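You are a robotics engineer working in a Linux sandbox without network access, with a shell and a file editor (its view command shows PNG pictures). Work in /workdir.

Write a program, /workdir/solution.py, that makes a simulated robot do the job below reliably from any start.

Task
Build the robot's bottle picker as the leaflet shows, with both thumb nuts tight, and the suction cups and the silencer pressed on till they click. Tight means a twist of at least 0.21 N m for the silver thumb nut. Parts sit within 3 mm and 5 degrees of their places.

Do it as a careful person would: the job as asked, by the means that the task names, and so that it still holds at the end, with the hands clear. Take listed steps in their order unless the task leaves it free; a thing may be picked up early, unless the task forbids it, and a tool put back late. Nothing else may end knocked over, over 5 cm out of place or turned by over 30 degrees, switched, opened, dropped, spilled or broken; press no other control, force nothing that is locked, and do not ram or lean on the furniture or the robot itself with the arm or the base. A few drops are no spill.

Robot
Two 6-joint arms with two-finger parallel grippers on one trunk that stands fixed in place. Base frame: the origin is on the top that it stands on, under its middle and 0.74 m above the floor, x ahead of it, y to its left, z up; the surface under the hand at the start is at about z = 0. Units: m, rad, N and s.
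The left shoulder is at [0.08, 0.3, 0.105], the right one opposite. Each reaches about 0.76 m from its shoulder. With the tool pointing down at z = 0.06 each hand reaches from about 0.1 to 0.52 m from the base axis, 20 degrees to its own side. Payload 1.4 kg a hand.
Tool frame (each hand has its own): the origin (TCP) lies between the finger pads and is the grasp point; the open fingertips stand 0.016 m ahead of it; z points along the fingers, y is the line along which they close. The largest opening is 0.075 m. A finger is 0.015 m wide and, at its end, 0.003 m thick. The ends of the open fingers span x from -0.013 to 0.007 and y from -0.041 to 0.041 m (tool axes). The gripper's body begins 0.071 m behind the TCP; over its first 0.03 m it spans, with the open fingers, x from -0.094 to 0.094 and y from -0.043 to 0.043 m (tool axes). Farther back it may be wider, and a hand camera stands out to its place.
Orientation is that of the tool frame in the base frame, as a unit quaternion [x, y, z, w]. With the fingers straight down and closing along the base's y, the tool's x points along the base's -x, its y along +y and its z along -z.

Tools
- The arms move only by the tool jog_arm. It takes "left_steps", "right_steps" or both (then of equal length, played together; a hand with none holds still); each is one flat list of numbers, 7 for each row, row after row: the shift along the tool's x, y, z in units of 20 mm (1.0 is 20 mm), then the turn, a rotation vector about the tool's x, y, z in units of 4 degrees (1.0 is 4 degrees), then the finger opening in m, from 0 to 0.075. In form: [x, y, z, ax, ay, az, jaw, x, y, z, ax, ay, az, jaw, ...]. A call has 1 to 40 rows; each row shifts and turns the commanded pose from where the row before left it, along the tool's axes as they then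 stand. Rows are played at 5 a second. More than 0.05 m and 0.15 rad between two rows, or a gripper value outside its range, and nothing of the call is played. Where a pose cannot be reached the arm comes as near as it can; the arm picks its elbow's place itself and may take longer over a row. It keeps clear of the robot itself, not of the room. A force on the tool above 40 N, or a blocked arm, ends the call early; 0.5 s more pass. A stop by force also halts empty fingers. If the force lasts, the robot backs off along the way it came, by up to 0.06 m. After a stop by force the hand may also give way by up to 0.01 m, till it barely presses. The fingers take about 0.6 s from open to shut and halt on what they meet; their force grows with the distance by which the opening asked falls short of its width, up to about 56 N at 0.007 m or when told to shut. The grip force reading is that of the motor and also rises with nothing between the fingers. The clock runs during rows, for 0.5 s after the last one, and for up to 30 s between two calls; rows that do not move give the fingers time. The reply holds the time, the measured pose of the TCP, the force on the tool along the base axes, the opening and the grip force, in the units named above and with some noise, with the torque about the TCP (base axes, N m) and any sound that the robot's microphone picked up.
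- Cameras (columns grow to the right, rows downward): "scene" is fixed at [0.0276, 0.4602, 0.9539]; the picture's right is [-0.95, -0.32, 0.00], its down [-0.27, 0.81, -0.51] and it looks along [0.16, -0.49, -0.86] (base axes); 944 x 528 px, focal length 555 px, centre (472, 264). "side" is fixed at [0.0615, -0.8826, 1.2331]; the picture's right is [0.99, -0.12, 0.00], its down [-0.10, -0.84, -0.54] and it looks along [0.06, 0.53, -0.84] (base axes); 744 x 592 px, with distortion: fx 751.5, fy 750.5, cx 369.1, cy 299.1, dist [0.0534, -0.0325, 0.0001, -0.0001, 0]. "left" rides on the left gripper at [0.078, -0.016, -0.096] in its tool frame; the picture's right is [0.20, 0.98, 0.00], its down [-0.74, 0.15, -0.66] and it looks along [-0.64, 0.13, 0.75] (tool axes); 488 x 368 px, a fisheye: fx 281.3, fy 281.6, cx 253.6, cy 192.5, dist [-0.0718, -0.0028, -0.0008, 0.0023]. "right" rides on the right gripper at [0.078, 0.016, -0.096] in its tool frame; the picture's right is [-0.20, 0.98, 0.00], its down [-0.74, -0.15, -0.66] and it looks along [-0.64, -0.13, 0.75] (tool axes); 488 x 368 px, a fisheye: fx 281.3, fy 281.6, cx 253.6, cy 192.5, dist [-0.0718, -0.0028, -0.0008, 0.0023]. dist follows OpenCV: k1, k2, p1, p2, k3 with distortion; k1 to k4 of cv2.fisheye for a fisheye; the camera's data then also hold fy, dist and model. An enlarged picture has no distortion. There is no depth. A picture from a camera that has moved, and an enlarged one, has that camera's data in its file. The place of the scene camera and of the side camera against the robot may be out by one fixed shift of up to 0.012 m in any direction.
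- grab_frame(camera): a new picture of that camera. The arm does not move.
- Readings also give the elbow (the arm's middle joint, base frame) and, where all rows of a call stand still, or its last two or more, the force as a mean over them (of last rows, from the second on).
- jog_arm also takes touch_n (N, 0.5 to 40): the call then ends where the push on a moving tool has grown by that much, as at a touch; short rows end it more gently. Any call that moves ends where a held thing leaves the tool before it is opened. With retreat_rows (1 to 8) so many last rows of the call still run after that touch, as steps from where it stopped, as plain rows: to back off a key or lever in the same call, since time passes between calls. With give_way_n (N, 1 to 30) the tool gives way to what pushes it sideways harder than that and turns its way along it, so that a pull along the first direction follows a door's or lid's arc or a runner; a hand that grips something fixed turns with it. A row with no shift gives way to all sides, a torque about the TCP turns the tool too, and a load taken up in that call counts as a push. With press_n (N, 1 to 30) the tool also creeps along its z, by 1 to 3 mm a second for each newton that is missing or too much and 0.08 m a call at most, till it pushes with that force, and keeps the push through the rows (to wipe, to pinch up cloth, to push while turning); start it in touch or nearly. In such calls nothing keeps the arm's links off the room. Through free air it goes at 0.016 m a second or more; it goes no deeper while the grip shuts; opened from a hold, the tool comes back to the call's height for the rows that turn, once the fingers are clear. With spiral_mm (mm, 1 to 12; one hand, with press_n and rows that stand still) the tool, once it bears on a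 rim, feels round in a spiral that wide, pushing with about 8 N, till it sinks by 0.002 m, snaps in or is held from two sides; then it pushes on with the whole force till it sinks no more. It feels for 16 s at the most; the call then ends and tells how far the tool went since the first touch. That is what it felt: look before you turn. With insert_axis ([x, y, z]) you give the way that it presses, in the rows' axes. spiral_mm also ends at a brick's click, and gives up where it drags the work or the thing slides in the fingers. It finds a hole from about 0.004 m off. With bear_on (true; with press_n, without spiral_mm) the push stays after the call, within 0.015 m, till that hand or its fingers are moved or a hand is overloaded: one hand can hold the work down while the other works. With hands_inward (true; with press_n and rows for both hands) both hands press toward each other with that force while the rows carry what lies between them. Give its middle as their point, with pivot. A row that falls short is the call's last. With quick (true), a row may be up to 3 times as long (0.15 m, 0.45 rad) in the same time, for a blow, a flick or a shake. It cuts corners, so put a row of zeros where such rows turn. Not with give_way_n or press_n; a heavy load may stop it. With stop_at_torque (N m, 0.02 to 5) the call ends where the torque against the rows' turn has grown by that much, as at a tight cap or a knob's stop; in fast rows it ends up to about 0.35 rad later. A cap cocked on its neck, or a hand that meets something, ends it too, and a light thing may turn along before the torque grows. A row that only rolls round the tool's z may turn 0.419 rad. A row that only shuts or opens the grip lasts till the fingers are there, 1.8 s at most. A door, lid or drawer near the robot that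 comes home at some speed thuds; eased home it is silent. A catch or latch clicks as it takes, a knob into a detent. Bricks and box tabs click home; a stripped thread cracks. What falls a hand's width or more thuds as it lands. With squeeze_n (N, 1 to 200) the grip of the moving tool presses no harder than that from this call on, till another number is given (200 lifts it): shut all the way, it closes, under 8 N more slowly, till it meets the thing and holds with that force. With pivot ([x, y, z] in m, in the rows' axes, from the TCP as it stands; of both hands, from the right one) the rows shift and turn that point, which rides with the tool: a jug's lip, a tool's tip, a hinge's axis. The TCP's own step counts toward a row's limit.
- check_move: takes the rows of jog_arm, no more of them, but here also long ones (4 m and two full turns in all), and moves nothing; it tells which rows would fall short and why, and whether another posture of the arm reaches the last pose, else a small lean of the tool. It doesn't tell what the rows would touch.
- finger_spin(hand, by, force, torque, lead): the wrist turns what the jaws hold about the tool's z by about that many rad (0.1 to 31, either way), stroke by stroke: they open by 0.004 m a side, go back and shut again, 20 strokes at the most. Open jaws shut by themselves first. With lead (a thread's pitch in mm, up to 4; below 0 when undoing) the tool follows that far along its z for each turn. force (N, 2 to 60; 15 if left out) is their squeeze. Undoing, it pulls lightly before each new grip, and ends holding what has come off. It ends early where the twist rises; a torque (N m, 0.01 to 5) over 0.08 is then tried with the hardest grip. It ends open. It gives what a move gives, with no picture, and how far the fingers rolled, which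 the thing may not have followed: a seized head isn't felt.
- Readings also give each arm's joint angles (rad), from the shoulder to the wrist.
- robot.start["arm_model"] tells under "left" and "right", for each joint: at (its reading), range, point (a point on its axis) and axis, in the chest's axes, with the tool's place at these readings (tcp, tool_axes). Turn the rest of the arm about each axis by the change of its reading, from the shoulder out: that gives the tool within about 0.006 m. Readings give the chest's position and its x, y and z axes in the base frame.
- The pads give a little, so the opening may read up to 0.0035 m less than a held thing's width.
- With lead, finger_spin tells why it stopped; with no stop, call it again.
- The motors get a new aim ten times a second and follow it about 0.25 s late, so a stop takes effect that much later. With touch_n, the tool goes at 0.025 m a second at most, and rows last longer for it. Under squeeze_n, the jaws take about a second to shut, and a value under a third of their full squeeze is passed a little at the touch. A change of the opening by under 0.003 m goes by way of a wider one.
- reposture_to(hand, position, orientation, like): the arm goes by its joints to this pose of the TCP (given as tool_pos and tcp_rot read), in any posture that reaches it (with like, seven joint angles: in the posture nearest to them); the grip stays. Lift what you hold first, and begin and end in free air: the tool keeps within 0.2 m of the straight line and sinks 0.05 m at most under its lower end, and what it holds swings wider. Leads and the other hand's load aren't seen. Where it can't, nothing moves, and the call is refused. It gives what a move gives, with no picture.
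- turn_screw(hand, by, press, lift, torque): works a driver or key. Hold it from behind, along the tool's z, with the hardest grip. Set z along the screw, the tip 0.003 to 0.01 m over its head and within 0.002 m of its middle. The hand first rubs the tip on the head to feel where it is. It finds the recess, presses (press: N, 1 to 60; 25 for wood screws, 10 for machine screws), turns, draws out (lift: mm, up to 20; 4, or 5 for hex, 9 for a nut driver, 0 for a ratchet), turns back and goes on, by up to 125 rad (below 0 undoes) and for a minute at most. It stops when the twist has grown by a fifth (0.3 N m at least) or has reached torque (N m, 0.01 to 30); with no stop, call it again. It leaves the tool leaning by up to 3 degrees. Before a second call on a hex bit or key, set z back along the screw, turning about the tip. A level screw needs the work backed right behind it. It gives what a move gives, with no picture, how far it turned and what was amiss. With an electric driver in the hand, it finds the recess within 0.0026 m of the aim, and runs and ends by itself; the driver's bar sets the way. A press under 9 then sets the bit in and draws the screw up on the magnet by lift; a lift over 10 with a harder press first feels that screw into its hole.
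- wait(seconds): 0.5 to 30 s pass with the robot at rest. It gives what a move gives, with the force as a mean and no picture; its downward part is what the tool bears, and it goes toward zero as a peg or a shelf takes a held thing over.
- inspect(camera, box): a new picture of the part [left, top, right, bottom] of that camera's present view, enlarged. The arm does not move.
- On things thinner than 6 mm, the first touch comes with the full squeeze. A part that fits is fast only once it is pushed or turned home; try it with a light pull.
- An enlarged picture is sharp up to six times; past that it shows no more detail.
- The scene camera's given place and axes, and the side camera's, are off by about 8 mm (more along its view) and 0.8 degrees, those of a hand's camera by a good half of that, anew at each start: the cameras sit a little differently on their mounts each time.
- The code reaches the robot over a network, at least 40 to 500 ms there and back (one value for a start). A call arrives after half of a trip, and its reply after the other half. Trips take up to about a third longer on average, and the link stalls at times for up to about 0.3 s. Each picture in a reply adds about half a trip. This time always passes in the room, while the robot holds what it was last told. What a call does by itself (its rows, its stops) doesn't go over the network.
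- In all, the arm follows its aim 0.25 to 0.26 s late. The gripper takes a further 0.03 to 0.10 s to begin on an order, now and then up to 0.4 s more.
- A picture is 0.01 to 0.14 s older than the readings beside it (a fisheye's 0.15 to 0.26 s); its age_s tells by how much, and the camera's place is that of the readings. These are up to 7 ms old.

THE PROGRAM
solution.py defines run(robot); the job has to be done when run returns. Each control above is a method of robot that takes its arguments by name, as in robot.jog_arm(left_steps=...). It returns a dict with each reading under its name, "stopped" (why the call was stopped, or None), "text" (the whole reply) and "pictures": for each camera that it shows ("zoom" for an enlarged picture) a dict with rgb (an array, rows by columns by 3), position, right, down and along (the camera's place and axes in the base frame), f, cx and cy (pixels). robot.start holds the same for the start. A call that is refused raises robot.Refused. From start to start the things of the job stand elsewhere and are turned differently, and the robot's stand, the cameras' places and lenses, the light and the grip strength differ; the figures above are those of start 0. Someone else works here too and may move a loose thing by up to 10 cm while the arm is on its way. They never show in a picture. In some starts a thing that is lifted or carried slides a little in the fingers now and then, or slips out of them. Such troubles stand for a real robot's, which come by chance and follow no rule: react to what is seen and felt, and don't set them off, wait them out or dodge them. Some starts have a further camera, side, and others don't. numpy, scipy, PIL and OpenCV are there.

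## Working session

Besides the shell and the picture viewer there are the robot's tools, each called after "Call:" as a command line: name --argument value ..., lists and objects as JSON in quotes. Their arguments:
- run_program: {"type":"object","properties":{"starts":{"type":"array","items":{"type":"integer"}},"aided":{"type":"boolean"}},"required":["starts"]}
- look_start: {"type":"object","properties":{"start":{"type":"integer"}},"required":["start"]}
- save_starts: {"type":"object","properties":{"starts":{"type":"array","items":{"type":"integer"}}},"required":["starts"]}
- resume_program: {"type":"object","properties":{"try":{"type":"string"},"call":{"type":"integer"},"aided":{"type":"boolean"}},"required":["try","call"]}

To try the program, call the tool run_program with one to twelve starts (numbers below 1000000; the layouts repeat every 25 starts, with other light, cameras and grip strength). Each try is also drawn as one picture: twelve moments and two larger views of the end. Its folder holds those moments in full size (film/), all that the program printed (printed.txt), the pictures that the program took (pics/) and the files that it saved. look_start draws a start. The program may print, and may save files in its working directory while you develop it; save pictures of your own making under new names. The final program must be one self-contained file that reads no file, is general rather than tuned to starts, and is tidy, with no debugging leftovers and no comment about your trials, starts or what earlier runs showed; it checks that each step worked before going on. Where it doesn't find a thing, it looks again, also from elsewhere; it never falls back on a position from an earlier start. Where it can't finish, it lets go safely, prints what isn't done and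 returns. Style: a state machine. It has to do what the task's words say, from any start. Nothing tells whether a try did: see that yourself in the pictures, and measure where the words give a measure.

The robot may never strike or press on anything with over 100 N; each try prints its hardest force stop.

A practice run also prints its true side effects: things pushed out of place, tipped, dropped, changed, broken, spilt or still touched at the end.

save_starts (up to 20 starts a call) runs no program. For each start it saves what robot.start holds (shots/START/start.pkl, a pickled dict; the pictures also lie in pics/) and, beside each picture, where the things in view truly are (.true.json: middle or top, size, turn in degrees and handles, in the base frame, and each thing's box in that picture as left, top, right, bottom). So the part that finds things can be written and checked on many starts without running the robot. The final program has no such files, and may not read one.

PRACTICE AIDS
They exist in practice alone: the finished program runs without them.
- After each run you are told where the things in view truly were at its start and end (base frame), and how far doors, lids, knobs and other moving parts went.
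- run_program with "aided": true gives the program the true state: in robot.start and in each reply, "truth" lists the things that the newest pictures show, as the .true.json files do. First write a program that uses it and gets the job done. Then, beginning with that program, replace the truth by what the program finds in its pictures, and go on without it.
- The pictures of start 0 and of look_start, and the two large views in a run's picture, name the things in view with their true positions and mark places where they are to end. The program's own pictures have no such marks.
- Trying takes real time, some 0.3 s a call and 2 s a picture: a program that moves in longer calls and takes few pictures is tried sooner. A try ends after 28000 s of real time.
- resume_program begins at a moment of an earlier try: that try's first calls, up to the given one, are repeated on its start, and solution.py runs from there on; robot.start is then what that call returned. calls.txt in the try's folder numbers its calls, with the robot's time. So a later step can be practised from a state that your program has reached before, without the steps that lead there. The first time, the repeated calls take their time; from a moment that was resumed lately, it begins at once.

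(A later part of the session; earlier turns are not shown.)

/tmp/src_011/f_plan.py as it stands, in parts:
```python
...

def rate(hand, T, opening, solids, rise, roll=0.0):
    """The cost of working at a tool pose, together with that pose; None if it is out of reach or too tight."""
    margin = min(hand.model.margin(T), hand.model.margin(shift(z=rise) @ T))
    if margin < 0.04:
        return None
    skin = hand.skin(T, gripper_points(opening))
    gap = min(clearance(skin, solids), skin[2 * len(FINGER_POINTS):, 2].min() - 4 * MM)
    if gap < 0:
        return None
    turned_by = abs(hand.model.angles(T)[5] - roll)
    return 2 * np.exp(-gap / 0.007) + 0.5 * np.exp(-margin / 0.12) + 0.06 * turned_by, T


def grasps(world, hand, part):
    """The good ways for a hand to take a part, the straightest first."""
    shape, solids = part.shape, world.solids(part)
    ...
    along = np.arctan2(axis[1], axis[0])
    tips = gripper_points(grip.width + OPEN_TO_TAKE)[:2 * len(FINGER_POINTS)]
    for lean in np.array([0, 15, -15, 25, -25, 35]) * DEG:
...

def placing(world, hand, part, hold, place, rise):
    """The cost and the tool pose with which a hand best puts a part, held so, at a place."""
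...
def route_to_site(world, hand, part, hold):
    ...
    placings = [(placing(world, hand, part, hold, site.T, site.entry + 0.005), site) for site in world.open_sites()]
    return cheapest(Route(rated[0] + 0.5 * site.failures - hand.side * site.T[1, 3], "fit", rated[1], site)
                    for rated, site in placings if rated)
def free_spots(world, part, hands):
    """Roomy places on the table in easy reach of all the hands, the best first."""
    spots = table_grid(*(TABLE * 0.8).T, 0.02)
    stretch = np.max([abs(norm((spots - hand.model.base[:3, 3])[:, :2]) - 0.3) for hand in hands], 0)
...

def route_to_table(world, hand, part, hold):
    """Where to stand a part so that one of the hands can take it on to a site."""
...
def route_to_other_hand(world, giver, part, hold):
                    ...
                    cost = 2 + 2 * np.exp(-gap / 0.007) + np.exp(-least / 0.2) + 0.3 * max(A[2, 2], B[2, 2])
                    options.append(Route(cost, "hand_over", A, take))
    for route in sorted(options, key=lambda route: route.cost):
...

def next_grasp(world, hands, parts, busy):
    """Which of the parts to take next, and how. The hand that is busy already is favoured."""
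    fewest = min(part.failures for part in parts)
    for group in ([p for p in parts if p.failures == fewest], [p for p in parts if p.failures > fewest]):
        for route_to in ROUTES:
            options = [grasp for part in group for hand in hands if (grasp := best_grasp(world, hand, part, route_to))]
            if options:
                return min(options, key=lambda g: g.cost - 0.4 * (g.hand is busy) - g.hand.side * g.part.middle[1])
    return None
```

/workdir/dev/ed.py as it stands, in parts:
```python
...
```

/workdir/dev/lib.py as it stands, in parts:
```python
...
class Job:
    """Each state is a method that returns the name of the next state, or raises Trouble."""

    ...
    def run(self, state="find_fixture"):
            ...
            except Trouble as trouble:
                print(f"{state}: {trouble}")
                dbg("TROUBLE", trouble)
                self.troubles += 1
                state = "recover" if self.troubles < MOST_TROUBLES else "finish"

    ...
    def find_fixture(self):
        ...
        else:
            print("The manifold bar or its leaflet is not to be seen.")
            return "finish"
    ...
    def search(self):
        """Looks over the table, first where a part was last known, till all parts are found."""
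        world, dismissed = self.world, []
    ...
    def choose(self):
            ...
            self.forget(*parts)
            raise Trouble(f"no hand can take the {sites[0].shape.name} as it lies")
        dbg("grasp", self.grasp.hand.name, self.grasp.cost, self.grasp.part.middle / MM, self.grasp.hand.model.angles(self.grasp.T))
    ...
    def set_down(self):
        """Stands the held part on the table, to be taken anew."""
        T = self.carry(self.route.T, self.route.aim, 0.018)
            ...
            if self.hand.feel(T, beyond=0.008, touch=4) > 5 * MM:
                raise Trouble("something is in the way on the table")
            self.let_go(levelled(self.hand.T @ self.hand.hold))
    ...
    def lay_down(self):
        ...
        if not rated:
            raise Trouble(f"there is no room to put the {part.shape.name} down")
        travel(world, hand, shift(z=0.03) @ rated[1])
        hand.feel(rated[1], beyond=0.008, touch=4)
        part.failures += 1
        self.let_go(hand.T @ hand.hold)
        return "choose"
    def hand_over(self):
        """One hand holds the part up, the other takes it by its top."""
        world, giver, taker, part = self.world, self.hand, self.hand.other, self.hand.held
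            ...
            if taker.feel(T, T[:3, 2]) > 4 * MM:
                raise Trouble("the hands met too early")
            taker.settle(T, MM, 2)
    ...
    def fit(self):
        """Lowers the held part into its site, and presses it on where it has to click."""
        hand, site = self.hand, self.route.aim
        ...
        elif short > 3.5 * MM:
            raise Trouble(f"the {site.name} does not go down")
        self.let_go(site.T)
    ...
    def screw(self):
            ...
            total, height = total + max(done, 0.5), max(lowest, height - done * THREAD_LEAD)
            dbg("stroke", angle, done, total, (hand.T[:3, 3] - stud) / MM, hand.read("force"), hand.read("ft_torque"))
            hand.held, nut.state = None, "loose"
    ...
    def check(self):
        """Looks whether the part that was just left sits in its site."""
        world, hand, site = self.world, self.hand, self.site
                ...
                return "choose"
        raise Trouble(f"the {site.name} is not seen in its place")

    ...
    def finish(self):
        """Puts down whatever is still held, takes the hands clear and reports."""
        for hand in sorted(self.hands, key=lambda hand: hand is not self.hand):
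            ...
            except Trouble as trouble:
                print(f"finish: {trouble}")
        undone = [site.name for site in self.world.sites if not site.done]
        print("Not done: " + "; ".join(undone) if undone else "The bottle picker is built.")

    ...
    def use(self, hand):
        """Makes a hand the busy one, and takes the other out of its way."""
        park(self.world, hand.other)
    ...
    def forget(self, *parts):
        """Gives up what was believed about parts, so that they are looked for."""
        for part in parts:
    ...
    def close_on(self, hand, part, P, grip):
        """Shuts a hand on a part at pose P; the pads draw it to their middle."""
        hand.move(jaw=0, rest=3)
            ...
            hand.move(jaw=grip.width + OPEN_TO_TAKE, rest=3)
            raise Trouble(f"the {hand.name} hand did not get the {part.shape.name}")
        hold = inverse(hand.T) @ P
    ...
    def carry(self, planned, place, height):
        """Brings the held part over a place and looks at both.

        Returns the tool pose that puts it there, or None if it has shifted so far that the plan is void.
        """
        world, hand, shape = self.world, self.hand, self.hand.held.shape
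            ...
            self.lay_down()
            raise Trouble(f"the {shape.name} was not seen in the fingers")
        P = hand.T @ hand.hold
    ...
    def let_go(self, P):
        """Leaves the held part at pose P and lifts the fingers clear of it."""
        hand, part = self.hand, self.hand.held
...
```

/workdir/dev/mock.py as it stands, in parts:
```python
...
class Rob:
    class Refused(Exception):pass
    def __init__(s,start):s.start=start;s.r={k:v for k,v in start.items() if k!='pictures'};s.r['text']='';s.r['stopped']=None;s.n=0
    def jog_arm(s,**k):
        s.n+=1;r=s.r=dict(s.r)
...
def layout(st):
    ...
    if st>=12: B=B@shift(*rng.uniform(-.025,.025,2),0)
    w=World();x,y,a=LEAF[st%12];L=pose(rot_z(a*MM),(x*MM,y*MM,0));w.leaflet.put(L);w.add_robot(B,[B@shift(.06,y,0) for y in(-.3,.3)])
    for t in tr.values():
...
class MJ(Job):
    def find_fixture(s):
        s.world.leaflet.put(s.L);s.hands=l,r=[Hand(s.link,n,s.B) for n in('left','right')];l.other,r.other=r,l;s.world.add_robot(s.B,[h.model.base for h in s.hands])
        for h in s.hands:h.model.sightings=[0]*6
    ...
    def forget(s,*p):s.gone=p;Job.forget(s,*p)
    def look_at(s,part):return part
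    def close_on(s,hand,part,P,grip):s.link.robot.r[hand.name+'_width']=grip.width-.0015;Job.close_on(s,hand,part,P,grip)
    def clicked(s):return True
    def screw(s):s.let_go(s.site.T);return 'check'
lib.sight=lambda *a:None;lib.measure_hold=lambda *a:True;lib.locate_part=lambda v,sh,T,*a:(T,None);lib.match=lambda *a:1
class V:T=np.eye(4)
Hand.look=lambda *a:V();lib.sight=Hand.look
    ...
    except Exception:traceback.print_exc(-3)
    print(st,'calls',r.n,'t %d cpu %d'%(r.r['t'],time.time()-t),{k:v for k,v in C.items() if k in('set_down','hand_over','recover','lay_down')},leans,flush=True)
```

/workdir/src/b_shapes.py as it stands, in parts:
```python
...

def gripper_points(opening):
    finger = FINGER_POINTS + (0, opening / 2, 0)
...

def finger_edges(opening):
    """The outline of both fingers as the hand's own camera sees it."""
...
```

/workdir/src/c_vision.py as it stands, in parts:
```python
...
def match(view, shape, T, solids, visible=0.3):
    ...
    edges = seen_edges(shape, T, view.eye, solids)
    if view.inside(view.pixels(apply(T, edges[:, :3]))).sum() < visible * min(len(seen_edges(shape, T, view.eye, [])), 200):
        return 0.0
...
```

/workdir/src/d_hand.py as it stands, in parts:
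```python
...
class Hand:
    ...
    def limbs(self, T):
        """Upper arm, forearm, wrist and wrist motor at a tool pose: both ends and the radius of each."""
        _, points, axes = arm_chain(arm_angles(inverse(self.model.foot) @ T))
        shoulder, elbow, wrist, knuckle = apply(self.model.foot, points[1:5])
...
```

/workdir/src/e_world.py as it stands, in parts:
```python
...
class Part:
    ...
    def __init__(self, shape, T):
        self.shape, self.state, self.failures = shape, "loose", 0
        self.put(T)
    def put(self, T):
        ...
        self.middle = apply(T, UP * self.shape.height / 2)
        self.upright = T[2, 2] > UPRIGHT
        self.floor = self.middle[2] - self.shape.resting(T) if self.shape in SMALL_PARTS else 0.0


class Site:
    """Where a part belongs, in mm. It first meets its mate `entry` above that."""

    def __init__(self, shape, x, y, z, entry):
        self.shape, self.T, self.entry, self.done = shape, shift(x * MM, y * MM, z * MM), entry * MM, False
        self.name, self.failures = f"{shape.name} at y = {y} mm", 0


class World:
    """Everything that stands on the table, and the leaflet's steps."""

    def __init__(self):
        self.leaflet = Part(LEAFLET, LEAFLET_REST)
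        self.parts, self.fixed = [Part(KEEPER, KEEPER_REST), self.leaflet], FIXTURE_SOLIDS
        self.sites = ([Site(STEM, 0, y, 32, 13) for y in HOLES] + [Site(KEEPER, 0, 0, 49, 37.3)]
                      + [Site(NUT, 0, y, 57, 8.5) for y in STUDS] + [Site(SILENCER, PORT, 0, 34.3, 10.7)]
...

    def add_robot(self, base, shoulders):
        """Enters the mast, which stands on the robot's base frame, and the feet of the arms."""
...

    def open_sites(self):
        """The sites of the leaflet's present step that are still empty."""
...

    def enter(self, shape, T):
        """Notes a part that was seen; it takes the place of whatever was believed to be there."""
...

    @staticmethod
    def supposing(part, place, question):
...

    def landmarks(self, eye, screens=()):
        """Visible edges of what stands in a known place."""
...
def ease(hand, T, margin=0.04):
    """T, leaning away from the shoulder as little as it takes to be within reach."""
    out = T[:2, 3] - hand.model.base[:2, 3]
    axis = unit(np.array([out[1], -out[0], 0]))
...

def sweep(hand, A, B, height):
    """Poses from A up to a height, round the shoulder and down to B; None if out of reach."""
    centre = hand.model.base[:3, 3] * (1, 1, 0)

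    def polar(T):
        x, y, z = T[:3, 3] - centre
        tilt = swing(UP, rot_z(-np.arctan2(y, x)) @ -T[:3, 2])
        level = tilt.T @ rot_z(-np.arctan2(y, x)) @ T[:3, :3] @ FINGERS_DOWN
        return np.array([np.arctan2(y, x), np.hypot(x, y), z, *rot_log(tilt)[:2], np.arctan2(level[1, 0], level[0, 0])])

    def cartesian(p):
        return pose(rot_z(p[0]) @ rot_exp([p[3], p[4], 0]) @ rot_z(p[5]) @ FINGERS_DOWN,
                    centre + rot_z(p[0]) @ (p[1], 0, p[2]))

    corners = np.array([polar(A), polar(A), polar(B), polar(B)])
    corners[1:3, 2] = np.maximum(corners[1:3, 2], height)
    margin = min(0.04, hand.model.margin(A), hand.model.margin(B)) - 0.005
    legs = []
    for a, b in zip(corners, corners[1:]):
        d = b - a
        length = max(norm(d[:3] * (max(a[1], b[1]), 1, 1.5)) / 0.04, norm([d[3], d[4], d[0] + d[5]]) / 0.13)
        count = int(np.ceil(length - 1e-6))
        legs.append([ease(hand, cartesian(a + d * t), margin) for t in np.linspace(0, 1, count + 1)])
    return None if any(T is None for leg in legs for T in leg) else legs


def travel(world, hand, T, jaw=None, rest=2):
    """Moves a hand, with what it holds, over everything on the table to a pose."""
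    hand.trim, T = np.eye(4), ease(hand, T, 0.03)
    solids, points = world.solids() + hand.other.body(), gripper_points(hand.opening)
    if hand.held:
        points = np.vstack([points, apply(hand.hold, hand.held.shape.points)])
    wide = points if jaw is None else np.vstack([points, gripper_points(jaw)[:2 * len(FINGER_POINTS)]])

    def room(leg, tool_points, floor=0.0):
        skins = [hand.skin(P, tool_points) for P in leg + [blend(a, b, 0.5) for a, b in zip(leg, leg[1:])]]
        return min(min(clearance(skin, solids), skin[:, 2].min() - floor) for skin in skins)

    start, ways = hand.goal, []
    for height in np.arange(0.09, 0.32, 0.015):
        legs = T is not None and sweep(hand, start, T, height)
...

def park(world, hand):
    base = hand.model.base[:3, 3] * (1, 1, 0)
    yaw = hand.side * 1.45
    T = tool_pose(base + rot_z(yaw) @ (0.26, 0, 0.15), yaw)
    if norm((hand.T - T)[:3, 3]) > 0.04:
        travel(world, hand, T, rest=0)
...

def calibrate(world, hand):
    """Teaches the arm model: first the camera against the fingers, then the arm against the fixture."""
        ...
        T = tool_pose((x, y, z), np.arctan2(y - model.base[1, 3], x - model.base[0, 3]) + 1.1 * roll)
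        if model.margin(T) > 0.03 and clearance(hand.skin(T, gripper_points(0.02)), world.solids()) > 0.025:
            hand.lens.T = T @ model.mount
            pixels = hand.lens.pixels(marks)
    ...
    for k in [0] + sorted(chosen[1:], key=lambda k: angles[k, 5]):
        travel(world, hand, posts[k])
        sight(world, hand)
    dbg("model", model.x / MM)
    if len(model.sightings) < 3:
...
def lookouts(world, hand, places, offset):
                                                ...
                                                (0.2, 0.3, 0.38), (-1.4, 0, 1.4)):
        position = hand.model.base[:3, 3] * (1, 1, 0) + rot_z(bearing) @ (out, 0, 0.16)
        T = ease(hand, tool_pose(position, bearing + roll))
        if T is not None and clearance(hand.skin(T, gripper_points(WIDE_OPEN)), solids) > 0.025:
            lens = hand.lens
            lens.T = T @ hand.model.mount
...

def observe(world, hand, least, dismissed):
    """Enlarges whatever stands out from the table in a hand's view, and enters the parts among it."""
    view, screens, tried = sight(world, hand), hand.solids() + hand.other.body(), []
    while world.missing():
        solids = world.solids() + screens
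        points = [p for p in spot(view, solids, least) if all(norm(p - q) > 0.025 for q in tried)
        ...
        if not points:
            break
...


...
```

```bash
cd /workdir && python3 - <<'E'
exec(open('dev/ed.py').read())
sub('c_vision','''    if view.inside(view.pixels(apply(T, edges[:, :3]))).sum() < visible * min(len(seen_edges(shape, T, view.eye, [])), 200):''','''    if len(edges) < visible * len(seen_edges(shape, T, view.eye, [])):''')
# ---- world
between('e_world','class Site:','class World:','''class Site:
    """Where a part belongs, in mm. It first meets its mate `entry` above that."""

    def __init__(self, shape, x, y, z, entry):
        self.shape, self.T, self.entry = shape, shift(x * MM, y * MM, z * MM), entry * MM
        self.name, self.fast, self.done = f"{shape.name} at y = {y} mm", False, False

    def holds(self, P, up_to):
        """Whether a part at pose P is in this site, no higher than `up_to` above its seat."""
        x, y, z = (P - self.T)[:3, 3]
        return np.hypot(x, y) < 3 * MM and -4 * MM < z < up_to and angle_between(P[:3, 2], UP) < 5 * DEG


''')
sub('e_world','''        self.parts, self.fixed = [Part(KEEPER, KEEPER_REST), self.leaflet], FIXTURE_SOLIDS
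''','''        self.keeper = Part(KEEPER, KEEPER_REST)
        self.parts, self.fixed, self.plates = [self.keeper, self.leaflet], FIXTURE_SOLIDS, []
''')
between('e_world','    def add_robot','    def open_sites','''    def add_robot(self, left_foot, right_foot):
        """Enters the feet of the arms and the mast that stands between them."""
        feet = levelled(left_foot), levelled(right_foot)
        base = blend(*feet, 0.5) @ shift(x=-0.06)
        mast = [rod((0, 0, 0), (0, 0, 0.09), 0.054), rod((0, 0, 0.05), (-0.16, 0, 0.55), 0.035)]
        self.plates = [box((-38, 38), (-102, 102), (0, 5)).at(foot) for foot in feet]
        self.fixed = (FIXTURE_SOLIDS + self.plates + [solid.at(base) for solid in mast]
                      + [rod((0, 0, 0), (0, 0, 0.09), 0.048).at(foot) for foot in feet])

''')
between('e_world','    def enter(self','    @staticmethod','''    def enter(self, part):
        """Notes a small part that was seen; it takes the place of whatever was believed to be there."""
        for old in self.loose(SMALL_PARTS):
            if norm((old.middle - part.middle)[:2]) < 0.021:
                self.parts.remove(old)
        self.parts.append(part)

''')
sub('e_world','''    def landmarks(self, eye''','''    def decks(self):
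        """The solids on whose top a part may have come to rest."""
        return [TABLE] + FIXTURE_DECKS + self.plates + self.keeper.solids

    def landmarks(self, eye''')
between('e_world','def sweep(','def park(','''def sweep(hand, A, B, height):
    """Poses from A up to a height, round the shoulder and down to B, as three legs; None if out of reach."""
    centre = hand.model.foot[:3, 3] * (1, 1, 0)

    def polar(T):
        x, y, z = T[:3, 3] - centre
        bearing = np.arctan2(y, x)
        tilt = swing(UP, rot_z(-bearing) @ -T[:3, 2])
        level = tilt.T @ rot_z(-bearing) @ T[:3, :3] @ FINGERS_DOWN
        return np.array([bearing, np.hypot(x, y), z, *rot_log(tilt)[:2], np.arctan2(level[1, 0], level[0, 0])])

    def cartesian(p):
        return pose(rot_z(p[0]) @ rot_exp([p[3], p[4], 0]) @ rot_z(p[5]) @ FINGERS_DOWN,
                    centre + rot_z(p[0]) @ (p[1], 0, p[2]))

    def leg(*corners):
        points = [corners[0]]
        for a, b in zip(corners, corners[1:]):
            d = b - a
            count = max(norm(d[:3] * (max(a[1], b[1]), 1, 1.5)) / 0.04, norm([d[3], d[4], d[0] + d[5]]) / 0.13)
            points += list(np.linspace(a, b, int(count + 1.999))[1:])
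        return [ease(hand, cartesian(point), margin) for point in points]

    margin = min(0.04, hand.model.margin(A), hand.model.margin(B)) - 0.005
    corners = np.repeat([polar(A), polar(B)], 3, 0)
    corners[1:5, 2] = np.maximum(corners[1:5, 2], height)
    if abs(corners[0, 5] - corners[5, 5]) > 0.5:
        corners[2:4, 1] = np.maximum(corners[2:4, 1], 0.18)
    legs = leg(*corners[:2]), leg(*corners[1:5]), leg(*corners[4:])
    return None if any(T is None for poses in legs for T in poses) else legs


def travel(world, hand, goal, jaw=None, rest=2):
    """Moves a hand, with what it holds, over everything on the table to a pose."""
    hand.trim, T = np.eye(4), ease(hand, goal, 0.03)
    solids, points = world.solids() + hand.other.body(), gripper_points(hand.opening)
    if hand.held:
        points = np.vstack([points, apply(hand.hold, hand.held.shape.points)])
    wide = points if jaw is None else np.vstack([points, fingers_points(jaw)])

    def room(leg, tool_points, floor=0.0):
        skins = [hand.skin(P, tool_points) for P in leg + [blend(a, b, 0.5) for a, b in zip(leg, leg[1:])]]
        return min(min(clearance(skin, solids), skin[:, 2].min() - floor) for skin in skins)

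    def give_up(reason):
        hand.failed_poses.append(goal)
        raise Trouble(f"the {hand.name} hand did not get through: {reason}")

    start, ways = hand.goal, []
    for height in np.arange(0.18 if hand.misgiving(goal) > 2 else 0.09, 0.32, 0.015):
        legs = T is not None and sweep(hand, start, T, height)
        if legs:
            spare = min(room(legs[0], points) - min(room([start], points) - 3 * MM, 6 * MM),
                        room(legs[1], wide, STEM.height) - 0.018,
                        room(legs[2], wide) - min(room([T], wide) - 3 * MM, 6 * MM))
            ways.append((spare, legs))
            if spare >= 0:
                break
    spare, legs = max(ways, key=lambda way: way[0], default=(-1, None))
    if spare < -5 * MM:
        give_up("there is no free way")
    rise, onward = legs[0][1:], legs[1][1:] + legs[2][1:] or [T]
    if room([start], wide, STEM.height) < min(room([start], points), 0.01) and jaw is not None:
        stopped = hand.move(*rise) or hand.move(*onward, jaw=jaw, step=0.048, rest=rest)
    else:
        stopped = hand.move(*rise, *onward, jaw=jaw, step=0.048, rest=rest)
    if stopped or norm((hand.T - T)[:3, 3]) > 0.02:
        give_up(stopped or "it stayed short")
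    hand.resync()


''')
sub('e_world','''    out = T[:2, 3] - hand.model.base[:2, 3]''','''    out = T[:2, 3] - hand.model.foot[:2, 3]''')
sub('e_world','''    base = hand.model.base[:3, 3] * (1, 1, 0)
    yaw = hand.side * 1.45
    T = tool_pose(base + rot_z(yaw) @ (0.26, 0, 0.15), yaw)
''','''    yaw = hand.side * 1.45
    T = tool_pose(hand.model.foot[:3, 3] * (1, 1, 0) + rot_z(yaw) @ (0.26, 0, 0.15), yaw)
''')
sub('e_world','''        travel(world, hand, posts[k])
        sight(world, hand)
''','''        travel(world, hand, ease(hand, posts[k], 0.04 if model.sightings else 0.2))
        sight(world, hand)
''')
sub('e_world','''        if model.margin(T) > 0.03 and clearance(hand.skin(T, gripper_points(0.02)), world.solids()) > 0.025:
''','''        if (model.margin(T) > 0.03 and not hand.misgiving(T)
                and clearance(hand.skin(T, gripper_points(0.02)), world.solids()) > 0.025):
''')
sub('e_world','''position = hand.model.base[:3, 3] * (1, 1, 0) + rot_z(bearing)''','''position = hand.model.foot[:3, 3] * (1, 1, 0) + rot_z(bearing)''')
sub('e_world','''        if T is not None and clearance(hand.skin(T, gripper_points(WIDE_OPEN)), solids) > 0.025:
''','''        if T is not None and not hand.misgiving(T) and clearance(hand.skin(T, gripper_points(WIDE_OPEN)), solids) > 0.025:
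''')
between('e_world','def observe(','def measure_hold','''def observe(world, hand, least, dismissed):
    """Enlarges whatever stands out in a hand's view, and enters the parts among it."""
    view, screens, tried = sight(world, hand), hand.solids() + hand.other.body(), []
    while world.missing():
        solids = world.solids() + screens
        point = next((p for p in spot(view, solids, world.decks(), world.landmarks(view.eye), least)
                      if all(norm(p - q) > 0.025 for q in tried) and sum(norm(p - q) < 0.02 for q in dismissed) < 2), None)
        if point is None:
            break
        tried.append(point)
        find = identify(hand.look(point, 0.12), point, solids, point[2] - SPOT_HEIGHT, 0.028)
        if find.shape and find.match > find.shape.least_match:
            world.enter(Part(find.shape, find.T))
        else:
            dismissed.append(point)


''')
between('b_shapes','def gripper_points','def finger_edges','''def fingers_points(opening):
    finger = FINGER_POINTS + (0, opening / 2, 0)
    return np.vstack([finger, finger * (1, -1, 1)])


def gripper_points(opening):
    return np.vstack([fingers_points(opening), BODY_POINTS])


''')
# ---- plan
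between('f_plan','def rate(','def grasps(','''def rate(hand, T, opening, solids, rise, roll=0.0):
    """The cost of working at a tool pose, together with that pose; None if it is out of reach or too tight."""
    margin, misgiving = min(hand.model.margin(T), hand.model.margin(shift(z=rise) @ T)), hand.misgiving(T)
    if margin < 0.04 or misgiving > 6.5:
        return None
    points = gripper_points(opening)
    skin = hand.skin(T, points)
    gap = min(clearance(skin, solids), skin[2 * len(FINGER_POINTS):, 2].min() - 4 * MM, hand.elbow_room(T, points))
    if gap < 0:
        return None
    turned_by = abs(hand.model.angles(T)[5] - roll)
    return 2 * np.exp(-gap / 0.007) + 0.5 * np.exp(-margin / 0.12) + 0.06 * turned_by + misgiving, T


''')
sub('f_plan','gripper_points(grip.width + OPEN_TO_TAKE)[:2 * len(FINGER_POINTS)]','fingers_points(grip.width + OPEN_TO_TAKE)')
sub('f_plan','rated[0] + 0.5 * site.failures - hand','rated[0] - hand')
sub('f_plan','table_grid(*(TABLE * 0.8).T, 0.02)','TABLE.top(0.02, 0.1)')
s=open('src/f_plan.py').read().replace('model.base','model.foot');open('src/f_plan.py','w').write(s)
sub('f_plan','''                    options.append(Route(cost, "hand_over", A, take))''','''                    options.append(Route(cost + giver.misgiving(A), "hand_over", A, take))''')
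E
cat > src/g_job.py <<'E'
# --------------------------------------------------------------------------------- pressing and screwing

CLICK_FORCE = 22
LEAST_TWIST, GOOD_TWIST = 0.24, 0.36
THREAD_LEAD = 1.25 * MM / (2 * np.pi)
OPEN_TO_TURN = NUT.grip.width + 0.012


def press_on(hand):
    """Presses the held part down, a little harder at a time, till it has clicked. Tells whether it is fast."""
    start, idle = hand.goal, hand.read("force")[2]
    for _ in range(14):
        hand.move(shift(z=-0.002) @ hand.goal, rest=2)
        push = hand.read("force")[2] - idle
        dbg("press", hand.T[2, 3] / MM, push)
        if push > (7 if hand.link.clicked else CLICK_FORCE):
            break
    hand.move(shift(z=(hand.T - start)[2, 3]) @ start, rest=1)
    return hand.link.clicked or hand.feel(shift(z=0.012) @ hand.T, UP, touch=8) > 6 * MM


class Wrench:
    """A hand that holds a nut on its stud and turns it."""

    def __init__(self, hand, site, solids):
        self.hand, self.site, self.solids = hand, site, solids
        self.axis = (hand.T @ hand.hold)[:3, 3]

    def room(self, way):
        """The angle by which it can turn that way."""
        angle, T = 0.0, shift(z=0.002) @ self.hand.goal
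        while abs(angle) < 3.6 and rate(self.hand, turned(T, rot_z(angle + 0.1 * way), self.axis), OPEN_TO_TURN,
                                        self.solids, 0):
            angle += 0.1 * way
        return angle - 0.1 * way

    def turn(self, angle, sink=0.0, **options):
        start, count = self.hand.goal, int(abs(angle) / 0.13) + 1
        return self.hand.move(*[shift(z=-sink * t) @ turned(start, rot_z(angle * t), self.axis)
                                for t in np.arange(1, count + 1) / count], **options)

    def stroke(self):
        """Runs the nut down as far as the wrist goes. Tells whether it still runs free."""
        angle = self.room(-1)
        return not self.turn(angle, -angle * THREAD_LEAD, stop_at_torque=0.25)

    def tighten(self, torque):
        """Turns on in small steps. Tells whether the twist has stayed above the torque."""
        hand, twists = self.hand, []
        while len(twists) < 24 and self.room(-1) < 0 and sum(twists[-3:]) < 3 * torque:
            self.turn(-0.025, rest=2)
            twists.append(hand.read("ft_torque")[2])
        dbg("tighten", torque, twists)
        self.turn(rot_log(hand.T @ inverse(hand.goal))[2], rest=1)
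        return sum(twists[-3:]) >= 3 * torque

    def regrip(self):
        """Opens, turns back and shuts again. Tells whether the nut is between the fingers."""
        hand, self.axis = self.hand, self.site.T[:3, 3]
        hand.move(jaw=OPEN_TO_TURN, rest=2)
        self.turn(self.room(1))
        position = self.axis + (NUT.grip.z + NUT.grip.ahead + 0.7 * MM) * UP
        hand.settle(pose(swing(hand.T[:3, 2], -UP) @ hand.T[:3, :3], position), 1.5 * MM, 1)
        hand.move(jaw=0, rest=2)
        return abs(hand.opening - NUT.grip.width) < 5 * MM


# ----------------------------------------------------------------------------------- the state machine

MOST_TROUBLES = 30


class Job:
    """Each state is a method that returns the name of the next state, or raises Trouble."""

    def __init__(self, robot):
        self.link, self.world = Link(robot), World()
        self.hands, self.hand, self.overview = [], None, None
        self.plan = self.part = self.site = None
        self.lost_at, self.searches, self.troubles = [], 0, 0

    def run(self, state="find_fixture"):
        while state:
            dbg("STATE", state, self.hand and self.hand.name, self.link.reading["t"])
            snapshot(self, state)
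            try:
                state = getattr(self, state)()
            except Trouble as trouble:
                print(f"{state}: {trouble}")
                dbg("TROUBLE", trouble)
                self.troubles += 1
                state = "recover" if self.troubles < MOST_TROUBLES else "finish"

    # Getting to know the cell

    def find_fixture(self):
        world, pictures = self.world, self.link.robot.start["pictures"]
        cameras = [camera for camera in ("scene", "side") if camera in pictures]
        for attempt, camera in enumerate(cameras * 3):
            view = View(pictures[camera]) if attempt < len(cameras) else self.link.picture(camera)
            fit = find_cell(view, world.landmarks)
            if fit.count > 200 and fit.support > 0.45:
                leaflet, fit = find_large(view, LEAFLET, LEAFLET_REST, 0.25)
                if fit.count > 70:
                    break
        else:
            print("The manifold bar or its leaflet is not to be seen.")
            return "finish"
        world.leaflet.put(leaflet)
        base = levelled(view.T @ inverse(view.given))
        self.overview = camera, view.T
        self.hands = left, right = [Hand(self.link, name, base) for name in ("left", "right")]
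        left.other, right.other = right, left
        world.add_robot(left.model.foot, right.model.foot)
        return "calibrate"

    def calibrate(self):
        for hand in self.hands:
            if len(hand.model.sightings) < 5:
                calibrate(self.world, self.use(hand))
        self.world.add_robot(*(hand.model.foot for hand in self.hands))
        dbg("feet", [untwist(hand.model.foot) / MM for hand in self.hands])
        return "search"

    def search(self):
        """Looks over the table, first where a part was last known, till all parts are found."""
        world, dismissed = self.world, [] if self.searches else list(self.lost_at)
        if self.searches == 2:
            world.parts = [part for part in world.parts if part not in world.loose(SMALL_PARTS)]
        places = TABLE.top(0.02, 0.03) + 0.008 * UP
        interest = np.exp(-norm((places - (self.lost_at or [0])[-1])[:, :2]) / 0.15) + 0.02
        posts = [post for hand in self.hands for post in lookouts(world, hand, places, 7 * self.searches)]
        for _ in range(min(24, len(posts))):
            if world.missing():
                k = np.argmax([interest[seen].sum() * (2 if hand is self.hand else 1) for hand, _, seen in posts])
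                hand, T, seen = posts.pop(k)
                travel(world, self.use(hand), T, jaw=0.012)
                observe(world, hand, 0.5 if self.searches else 0.8, dismissed)
                interest[seen] *= 0.1
        dbg("parts", [(p.shape.name[-4:], (p.middle / MM).astype(int).tolist()) for p in world.loose(SMALL_PARTS)])
        self.searches = self.searches + 1 if world.missing() else 0
        return "choose"

    # Deciding

    def choose(self):
        world, sites, self.plan = self.world, self.world.open_sites(), None
        for hand in self.hands:
            if hand.held:
                self.use(hand)
                self.plan = next(filter(None, (route(world, hand, hand.held, hand.hold) for route in ROUTES)), None)
                return self.plan.state if self.plan else "lay_down"
        if not sites or self.troubles >= MOST_TROUBLES:
            return "finish"
        parts = world.loose([sites[0].shape])
        if world.missing() and not (parts and self.searches):
            return "search" if self.searches < 3 else "finish"
        self.plan = next_grasp(world, self.hands, parts, self.hand)
        if not self.plan:
            self.forget(*parts)
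            raise Trouble(f"no hand can take the {sites[0].shape.name} as it lies")
        dbg("grasp", self.plan.hand.name, self.plan.cost, self.plan.part.middle / MM, self.plan.hand.model.angles(self.plan.T))
        return "fetch"

    # Handling parts

    def fetch(self):
        """Looks at the chosen part from close above, and takes it if it still is as the plan has it."""
        world, (_, hand, part, T, grip) = self.world, self.plan
        travel(world, self.use(hand), shift(z=part.top + 0.03 - T[2, 3]) @ T, jaw=grip.width + 0.03)
        shape, before = part.shape, part.T
        if not look_at(world, hand, part):
            self.plan = None
            self.forget(part)
            raise Trouble(f"the {shape.name} is not where it was")
        T = part.shape is shape and followed(T, grip, before, part)
        part.failures += 0.25
        if not T or hand.model.margin(T[0]) < 0.02:
            self.troubles += part.failures > 1
            return "choose"
        T = T[0]
        hand.move(ease(hand, shift(z=part.top + 0.024 - T[2, 3]) @ T, 0.0), jaw=grip.width + OPEN_TO_TAKE, rest=2)
        hand.resync(1)
        if hand.feel(T) > 4 * MM:
            raise Trouble(f"the fingers met something on their way down to the {shape.name}")
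        hand.settle(T, 1.2 * MM, 1)
        close_on(hand, part, part.T, grip)
        self.site = next((site for site in world.open_sites() if site.holds(part.T, site.entry - 2 * MM)), None)
        return "choose" if not self.site else "screw" if shape is NUT else "seat"

    def set_down(self):
        """Stands the held part on the table, to be taken anew."""
        T = self.carry(self.plan.T, self.plan.aim, 0.018)
        if T is not None:
            if self.hand.feel(T, beyond=0.008, touch=4) > 5 * MM:
                raise Trouble("something is in the way on the table")
            self.let_go(levelled(self.hand.T @ self.hand.hold))
        return "choose"

    def lay_down(self):
        """Puts the held part on a free spot, however it sits in the fingers."""
        hand, part = self.hand, self.hand.held
        rated = laying(self.world, hand, part)
        if not rated:
            raise Trouble(f"there is no room to put the {part.shape.name} down")
        travel(self.world, hand, shift(z=0.03) @ rated[1])
        hand.feel(rated[1], beyond=0.008, touch=4)
        part.failures += 1
        self.let_go(hand.T @ hand.hold)
        return "choose"

    def hand_over(self):
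        """One hand holds the part up, the other takes it by its top."""
        world, giver, taker, part = self.world, self.hand, self.hand.other, self.hand.held
        shape, before = part.shape, giver.hold
        travel(world, giver, self.plan.T)
        measure_hold(giver, giver.look(apply(giver.T @ giver.hold, UP * shape.height / 2), 0.11))
        if norm(apply(before, shape.points) - apply(giver.hold, shape.points)).max() > 0.008:
            return "choose"
        P = giver.T @ giver.hold
        T = P @ self.plan.aim
        travel(world, taker, T @ shift(z=-STAND_OFF), jaw=shape.grip.width + 0.03)
        try:
            for search, back in ((0.025, 0.036), (0.005, 0.032)):
                align_on(taker, shape, P, search)
                taker.settle(T @ shift(z=-back), MM, 2)
            taker.move(jaw=shape.grip.width + OPEN_TO_TAKE, rest=2)
            if taker.feel(T, T[:3, 2]) > 4 * MM:
                raise Trouble("the hands met too early")
            taker.settle(T, MM, 2)
            close_on(taker, part, P, shape.grip)
        except Trouble:
            taker.move(T @ shift(z=-STAND_OFF), step=0.012)
            raise
        giver.held = None
        giver.move(jaw=giver.opening + OPEN_TO_TAKE, rest=3)
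        giver.move(giver.goal @ shift(z=-STAND_OFF), step=0.012)
        return "choose"

    # Building

    def align(self):
        """Brings the held part just over its site."""
        self.site = site = self.plan.aim
        T = self.carry(self.plan.T, site.T, site.entry + 0.013)
        if T is None:
            return "choose"
        self.hand.settle(shift(z=site.entry + 0.004) @ T, (0.9 if site.shape is KEEPER else 0.6) * MM)
        return "seat"

    def seat(self):
        """Lowers the held part into its site, and presses it on where it has to click."""
        hand, site, self.link.clicked = self.hand, self.site, False
        T = shift(z=(site.T - hand.goal @ hand.hold)[2, 3]) @ hand.goal
        if site.shape is NUT:
            if hand.feel(shift(z=site.entry) @ T, beyond=0.006, touch=4) > 3.5 * MM:
                raise Trouble(f"the {site.name} did not find its stud")
            return "screw"
        short = hand.feel(T, beyond=0.003)
        if short > 5 * MM and not self.link.clicked:
            hand.move(rest=10, press_n=8, spiral_mm=4)
            short = hand.feel(shift(*(hand.T - T)[:2, 3]) @ T, beyond=0.003)
        clicks = site.shape in (CUP, SILENCER)
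        if short > (7 if clicks else 3.5) * MM and not self.link.clicked:
            raise Trouble(f"the {site.name} does not go down")
        site.fast = clicks and press_on(hand)
        if clicks and not site.fast:
            raise Trouble(f"the {site.name} did not click")
        self.let_go(site.T)
        return "check"

    def screw(self):
        """Runs the nut down its stud stroke by stroke and draws it tight."""
        hand, site = self.hand, self.site
        wrench, friction, twist_wanted = Wrench(hand, site, self.world.solids()), [0.05], GOOD_TWIST
        for _ in range(20):
            if wrench.stroke():
                friction.append(hand.read("ft_torque")[2])
                dbg("stroke", (hand.T - site.T)[:3, 3] / MM, hand.read("force"), hand.read("ft_torque"))
            elif wrench.tighten(twist_wanted + np.median(friction)):
                site.fast = True
                break
            else:
                twist_wanted = max(LEAST_TWIST, twist_wanted - 0.03)
            if not wrench.regrip():
                break
        self.let_go(site.T)
        return "check"

    def check(self):
        """Looks whether the part that was just left sits in its site."""
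        world, hand, site, part = self.world, self.hand, self.site, self.part
        for turn in (0.0, 0.7, -1.4):
            T = ease(hand, turned(hand.goal, rot_z(turn)))
            if turn and T is not None:
                with contextlib.suppress(Trouble):
                    travel(world, hand, T)
            seen = look_at_site(world, hand, site, part)
            if seen is not None:
                part.put(seen)
                if site.holds(seen, 3 * MM):
                    break
        if part.T is site.T and not site.fast:
            self.forget(part)
            raise Trouble(f"the {site.name} is not seen in its place")
        if not site.holds(part.T, 3 * MM) or not (site.fast or site.shape in (STEM, KEEPER)):
            site.fast = False
            raise Trouble(f"the {site.name} is not home")
        part.put(site.T)
        site.done, part.state = True, "fitted"
        return "choose"

    def recover(self):
        """Notes the pose at which a step went wrong, and finds out what the hands still hold."""
        world, plan, self.plan = self.world, self.plan, None
        if plan:
            self.hand.failed_poses.append(plan.T)
        for hand in self.hands:
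            hand.halt()
        for hand in self.hands:
            if hand.held:
                hand.move(jaw=0, rest=3, watch=False)
            if hand.held and hand.opening < EMPTY:
                P, self.hand = hand.T @ hand.hold, hand
                self.site = next((site for site in world.open_sites() if norm((P - site.T)[:2, 3]) < 0.015), None)
                self.let_go(self.site.T if self.site else P)
                if self.site:
                    return "check"
                self.forget(self.part)
        return "choose" if all(len(hand.model.sightings) >= 3 for hand in self.hands) else "calibrate"

    def finish(self):
        """Puts down whatever is still held, takes the hands clear and reports."""
        for self.hand in sorted(self.hands, key=lambda hand: hand is not self.hand):
            try:
                if self.hand.held:
                    self.lay_down()
                park(self.world, self.hand)
            except Trouble as trouble:
                print(f"finish: {trouble}")
        undone = [site.name for site in self.world.sites if not site.done]
        print("Not done: " + "; ".join(undone) if undone else "The bottle picker is built.")

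    # Steps that several states share

    def use(self, hand):
        """Makes a hand the busy one, and takes the other out of its way."""
        self.hand = hand
        park(self.world, hand.other)
        return hand

    def forget(self, *parts):
        """Gives up what was believed about parts, so that they are looked for."""
        for part in parts:
            if part.shape is KEEPER:
                for hand in self.hands:
                    park(self.world, hand)
                view = self.link.picture(self.overview[0])
                view.T = self.overview[1]
                part.put(max((find_large(view, KEEPER, shift(z=z) @ levelled(part.T), 0.15) for z in (0, 0.012, 0.05)),
                             key=lambda result: result[1].count)[0])
            else:
                self.world.parts.remove(part)
                self.lost_at.append(part.middle)
                self.searches = 0

    def carry(self, planned, place, height):
        """Brings the held part over a place and looks at both.

        Returns the tool pose that puts it there, or None if it has shifted so far that the plan is void.
        """
        world, hand, shape = self.world, self.hand, self.hand.held.shape
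        travel(world, hand, shift(z=height) @ planned)
        middle = apply(hand.T @ hand.hold, UP * shape.height * 0.3)
        if not measure_hold(hand, sight(world, hand) if shape is KEEPER else sight(world, hand, middle, 0.12)):
            self.lay_down()
            raise Trouble(f"the {shape.name} was not seen in the fingers")
        P = hand.T @ hand.hold
        rotation = rot_z(0 if P[0, 0] > 0 else np.pi) if shape is KEEPER else levelled(P)[:3, :3]
        T = pose(rotation, place[:3, 3]) @ inverse(hand.hold)
        change = untwist(inverse(planned) @ T)
        return T if norm(change[:3]) < 5 * DEG and norm(change[3:]) < 6 * MM else None

    def let_go(self, P):
        """Leaves the held part at pose P and lifts the fingers clear of it."""
        hand, self.part = self.hand, self.hand.held
        hand.held, self.part.state = None, "loose"
        self.part.put(P)
        hand.move(jaw=max(hand.opening + 2 * MM, self.part.shape.grip.width) + OPEN_TO_LEAVE, rest=3)
        rise = max(self.part.top + 0.028 - hand.T[2, 3], 0)
        path = [ease(hand, shift(z=z) @ hand.goal, 0.0) for z in np.linspace(0, rise, 5)[1:]]
        hand.move(*[T for T in path if T is not None], step=0.015, rest=2)


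def run(robot):
    Job(robot).run()
E
cat >> src/e_world.py <<'E'


def look_at(world, hand, part):
    """Brings a loose part up to date with what a hand sees in its place. Tells whether a part is there."""
    solids = hand.solids() + world.solids(part)
    if part.shape is KEEPER:
        view = sight(world, hand)
        T = locate_part(view, KEEPER, part.T, (0.01, 0.01, 0.02, 0.01, 0.01, 0.003), solids, 0.012)[0]
        find = Find(0, match(view, KEEPER, T, solids), KEEPER, T)
        dbg("keeper", find.match, untwist(inverse(part.T) @ T) / MM)
        keep("part", T=view.T, P=T, shape=KEEPER.name, score=find.match, kind="keeper")
    else:
        find = identify(hand.look(part.middle, 0.11), part.middle, solids, part.floor, 0.02)
    if not find.shape or find.match < find.shape.least_match * (0.8 if find.shape is part.shape else 1):
        return False
    part.shape = find.shape
    part.put(find.T)
    if part.shape is not KEEPER:
        world.enter(part)
    return True


def look_at_site(world, hand, site, part):
    """The pose in which a hand sees the part in or on its site, or None."""
    view = sight(world, hand) if site.shape is KEEPER else sight(world, hand, part.middle, 0.12)
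    solids, results = hand.solids() + world.solids(part), []
    for rise in (0, 0.6 * site.entry):
        T = locate_part(view, site.shape, shift(z=rise) @ site.T, (0.02, 0.02, 0.002, MM, MM, 0.004), solids, 0.004)[0]
        results.append((match(view, site.shape, T, solids) - 0.03 * (rise > 0), T))
    score, T = max(results, key=lambda result: result[0])
    dbg("check", site.name, score, untwist(inverse(site.T) @ T) / MM)
    keep("part", T=view.T, P=T, shape=site.shape.name, score=score, kind="check")
    return T if score > 0.8 * site.shape.least_match else None


def align_on(hand, shape, P, search):
    """Trims a hand's pose so that it sees the part, which the other hand holds, at P."""
    middle = UP * shape.height / 2
    view, screens = hand.look(apply(P, middle), 0.07 + 2 * search), hand.solids() + hand.other.solids()
    seen = locate_part(view, shape, P, (0.02, 0.02, 0.02, 0.008, 0.008, 0.008), screens, search)[0]
    offset = shift(*(apply(P, middle) - apply(seen, middle)))
    hand.trim, view.T = offset @ hand.trim, offset @ view.T
    score = match(view, shape, offset @ seen, hand.solids() + hand.other.solids())
    dbg("offer", offset[:3, 3] / MM, score)
    keep("part", T=view.T, P=offset @ seen, shape=shape.name, score=score, kind="offer")
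    if score < 0.7 * shape.least_match:
        raise Trouble(f"the {hand.name} camera does not find the {shape.name} in the other hand")


def close_on(hand, part, P, grip):
    """Shuts a hand on a part at pose P; the pads draw it to their middle."""
    hand.move(jaw=0, rest=3)
    dbg("shut", hand.opening / MM, hand.read("force"))
    if not -5 * MM < hand.opening - grip.width < 3 * MM:
        hand.move(jaw=grip.width + OPEN_TO_TAKE, rest=3)
        raise Trouble(f"the {hand.name} hand did not get the {part.shape.name}")
    hold = inverse(hand.T) @ P
    contact = apply(hold, UP * grip.z)
    hand.hold = shift(y=-contact[1]) @ turned(hold, swing(hold[:3, 2], hold[:3, 2] * (1, 0, 1)), contact)
    hand.held, part.state = part, "held"
E
python3 - <<'E'
exec(open('/workdir/dev/ed.py').read())
sub('e_world','''        self.upright = T[2, 2] > UPRIGHT
''','''        self.upright, self.top = T[2, 2] > UPRIGHT, max(solid.high[2] for solid in self.solids)
''')
sub('f_plan','''def placing(world''','''def followed(grasp, before):
    """The tool pose of a grasp after its part has moved a little from a pose; None if that is too far."""
    after, k = grasp.part.T, 1 if grasp.part.shape is KEEPER else 2
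    old, new = (apply(P, UP * grasp.grip.z) for P in (before, after))
    turn = np.eye(3) if abs(before[2, k]) > UPRIGHT else swing(before[:3, k] * (1, 1, 0), after[:3, k] * (1, 1, 0))
    T = shift(*(new - old)) @ turned(grasp.T, turn, old)
    near = norm(new - old) < 0.012 and angle_between(before[:3, k], after[:3, k]) < 15 * DEG
    return T if near and grasp.hand.model.margin(T) > 0.02 else None


def placing(world''')
sub('g_job','''        T = part.shape is shape and followed(T, grip, before, part)
        part.failures += 0.25
        if not T or hand.model.margin(T[0]) < 0.02:
            self.troubles += part.failures > 1
            return "choose"
        T = T[0]
''','''        T = followed(self.plan, before)
        part.tries += 1
        if T is None or part.shape is not shape:
            self.troubles += part.tries > 4
            return "choose"
''')
sub('g_job','''        part.failures += 1
        self.let_go(hand.T @ hand.hold)''','''        self.troubles += 1
        self.let_go(hand.T @ hand.hold)''')
sub('e_world','self.shape, self.state, self.failures = shape, "loose", 0','self.shape, self.state, self.tries = shape, "loose", 0')
sub('f_plan','''def route_to_table(''','''def laying(world, hand, part):
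    """The cost and the tool pose with which a hand best puts down what it holds, as it sits in the fingers."""
    if part.shape is KEEPER:
        return placing(world, hand, part, hand.hold, KEEPER_REST, 0.02)
    lowest = np.vstack([apply(hand.hold, part.shape.points), FINGER_POINTS])[:, 2].max()
    offset = shift(-apply(hand.hold, UP * part.shape.height / 2)[0], 0, -lowest)
    return cheapest(rate(hand, tool_pose(place[:3, 3], yaw) @ offset, hand.opening + OPEN_TO_LEAVE, world.solids(), 0.02)
                    for place in free_spots(world, part, [hand])[:5] for yaw in ALL_ROUND)


def route_to_table(''')
between('f_plan','def next_grasp',None,'''def next_grasp(world, hands, parts, busy):
    """Which of the parts to take next, and how. The hand that is busy already is favoured."""
    for route_to in ROUTES:
        options = [grasp for part in parts for hand in hands if (grasp := best_grasp(world, hand, part, route_to))]
        if options:
            return min(options, key=lambda g: g.cost - 0.4 * (g.hand is busy) - g.hand.side * g.part.middle[1])
    return None
''')
s=open('/workdir/dev/mock.py').read()
s=s.replace("w.add_robot(B,[B@shift(.06,y,0) for y in(-.3,.3)])","w.add_robot(*[B@shift(.06,y,0) for y in(.3,-.3)])").replace("s.world.add_robot(s.B,[h.model.base for h in s.hands])","s.world.add_robot(*[h.model.foot for h in s.hands])")
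s=s.replace("    def look_at(s,part):return part\n","").replace("    def clicked(s):return True\n","")
i=s.index("    def close_on");j=s.index("\n",i);s=s[:i]+s[j+1:]
s=s.replace("def screw(s):s.let_go","def screw(s):s.site.fast=True;s.let_go")
s=s.replace("class V:","""_co=lib.close_on
def co(hand,part,P,grip):hand.link.robot.r[hand.name+'_width']=grip.width-.0015;_co(hand,part,P,grip)
lib.close_on=co;lib.look_at=lambda *a:True;lib.press_on=lambda h:True;lib.look_at_site=lambda w,h,site,p:site.T.copy()
class V:""").replace("    def jog_arm(s,**k):","    def reposture_to(s,**k):return s.r\n    def jog_arm(s,**k):")
open('/workdir/dev/mock.py','w').write(s)
E
python3 dev/build.py dev && cd dev && (python3 mock.py 0 1 2 3 4 5 > /tmp/m1.txt 2>&1 & python3 mock.py 6 7 8 9 10 11 > /tmp/m2.txt 2>&1; wait); cat /tmp/m1.txt /tmp/m2.txt
```

```text
Traceback (most recent call last):
  File "/workdir/dev/mock.py", line 62, in <module>
    try:j.run()
        ~~~~~^^
  File "/workdir/dev/lib.py", line 1667, in run
    state = getattr(self, state)()
            ~~~~~~~^^^^^^^^^^^^^
AttributeError: 'MJ' object has no attribute 'fit'
0 calls 5 t 11 cpu 1 {} []
Traceback (most recent call last):
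  File "/workdir/dev/mock.py", line 62, in <module>
    try:j.run()
        ~~~~~^^
  File "/workdir/dev/lib.py", line 1667, in run
    state = getattr(self, state)()
            ~~~~~~~^^^^^^^^^^^^^
AttributeError: 'MJ' object has no attribute 'fit'
1 calls 5 t 12 cpu 2 {} []
Traceback (most recent call last):
  File "/workdir/dev/mock.py", line 62, in <module>
    try:j.run()
        ~~~~~^^
  File "/workdir/dev/lib.py", line 1667, in run
    state = getattr(self, state)()
            ~~~~~~~^^^^^^^^^^^^^
AttributeError: 'MJ' object has no attribute 'fit'
2 calls 5 t 12 cpu 1 {} []
Traceback (most recent call last):
  File "/workdir/dev/mock.py", line 62, in <module>
    try:j.run()
        ~~~~~^^
  File "/workdir/dev/lib.py", line 1667, in run
    state = getattr(self, state)()
            ~~~~~~~^^^^^^^^^^^^^
AttributeError: 'MJ' object has no attribute 'fit'
3 calls 5 t 13 cpu 1 {} []
Traceback (most recent call last):
  File "/workdir/dev/mock.py", line 62, in <module>
    try:j.run()
        ~~~~~^^
  File "/workdir/dev/lib.py", line 1667, in run
    state = getattr(self, state)()
            ~~~~~~~^^^^^^^^^^^^^
AttributeError: 'MJ' object has no attribute 'fit'
4 calls 5 t 13 cpu 2 {} []
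Traceback (most recent call last):
  File "/workdir/dev/mock.py", line 62, in <module>
    try:j.run()
        ~~~~~^^
  File "/workdir/dev/lib.py", line 1667, in run
    state = getattr(self, state)()
            ~~~~~~~^^^^^^^^^^^^^
AttributeError: 'MJ' object has no attribute 'fit'
5 calls 5 t 12 cpu 2 {} []
Traceback (most recent call last):
  File "/workdir/dev/mock.py", line 62, in <module>
    try:j.run()
        ~~~~~^^
  File "/workdir/dev/lib.py", line 1667, in run
    state = getattr(self, state)()
            ~~~~~~~^^^^^^^^^^^^^
AttributeError: 'MJ' object has no attribute 'fit'
6 calls 5 t 11 cpu 1 {} []
Traceback (most recent call last):
  File "/workdir/dev/mock.py", line 62, in <module>
    try:j.run()
        ~~~~~^^
  File "/workdir/dev/lib.py", line 1667, in run
    state = getattr(self, state)()
            ~~~~~~~^^^^^^^^^^^^^
AttributeError: 'MJ' object has no attribute 'fit'
7 calls 5 t 14 cpu 1 {} []
Traceback (most recent call last):
  File "/workdir/dev/mock.py", line 62, in <module>
    try:j.run()
        ~~~~~^^
  File "/workdir/dev/lib.py", line 1667, in run
    state = getattr(self, state)()
            ~~~~~~~^^^^^^^^^^^^^
AttributeError: 'MJ' object has no attribute 'fit'
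8 calls 5 t 15 cpu 1 {} []
Traceback (most recent call last):
  File "/workdir/dev/mock.py", line 62, in <module>
    try:j.run()
        ~~~~~^^
  File "/workdir/dev/lib.py", line 1667, in run
    state = getattr(self, state)()
            ~~~~~~~^^^^^^^^^^^^^
AttributeError: 'MJ' object has no attribute 'fit'
9 calls 5 t 11 cpu 1 {} []
Traceback (most recent call last):
  File "/workdir/dev/mock.py", line 62, in <module>
    try:j.run()
        ~~~~~^^
  File "/workdir/dev/lib.py", line 1667, in run
    state = getattr(self, state)()
            ~~~~~~~^^^^^^^^^^^^^
AttributeError: 'MJ' object has no attribute 'fit'
10 calls 5 t 11 cpu 1 {} []
Traceback (most recent call last):
  File "/workdir/dev/mock.py", line 62, in <module>
    try:j.run()
        ~~~~~^^
  File "/workdir/dev/lib.py", line 1667, in run
    state = getattr(self, state)()
            ~~~~~~~^^^^^^^^^^^^^
AttributeError: 'MJ' object has no attribute 'fit'
11 calls 5 t 13 cpu 1 {} []
```

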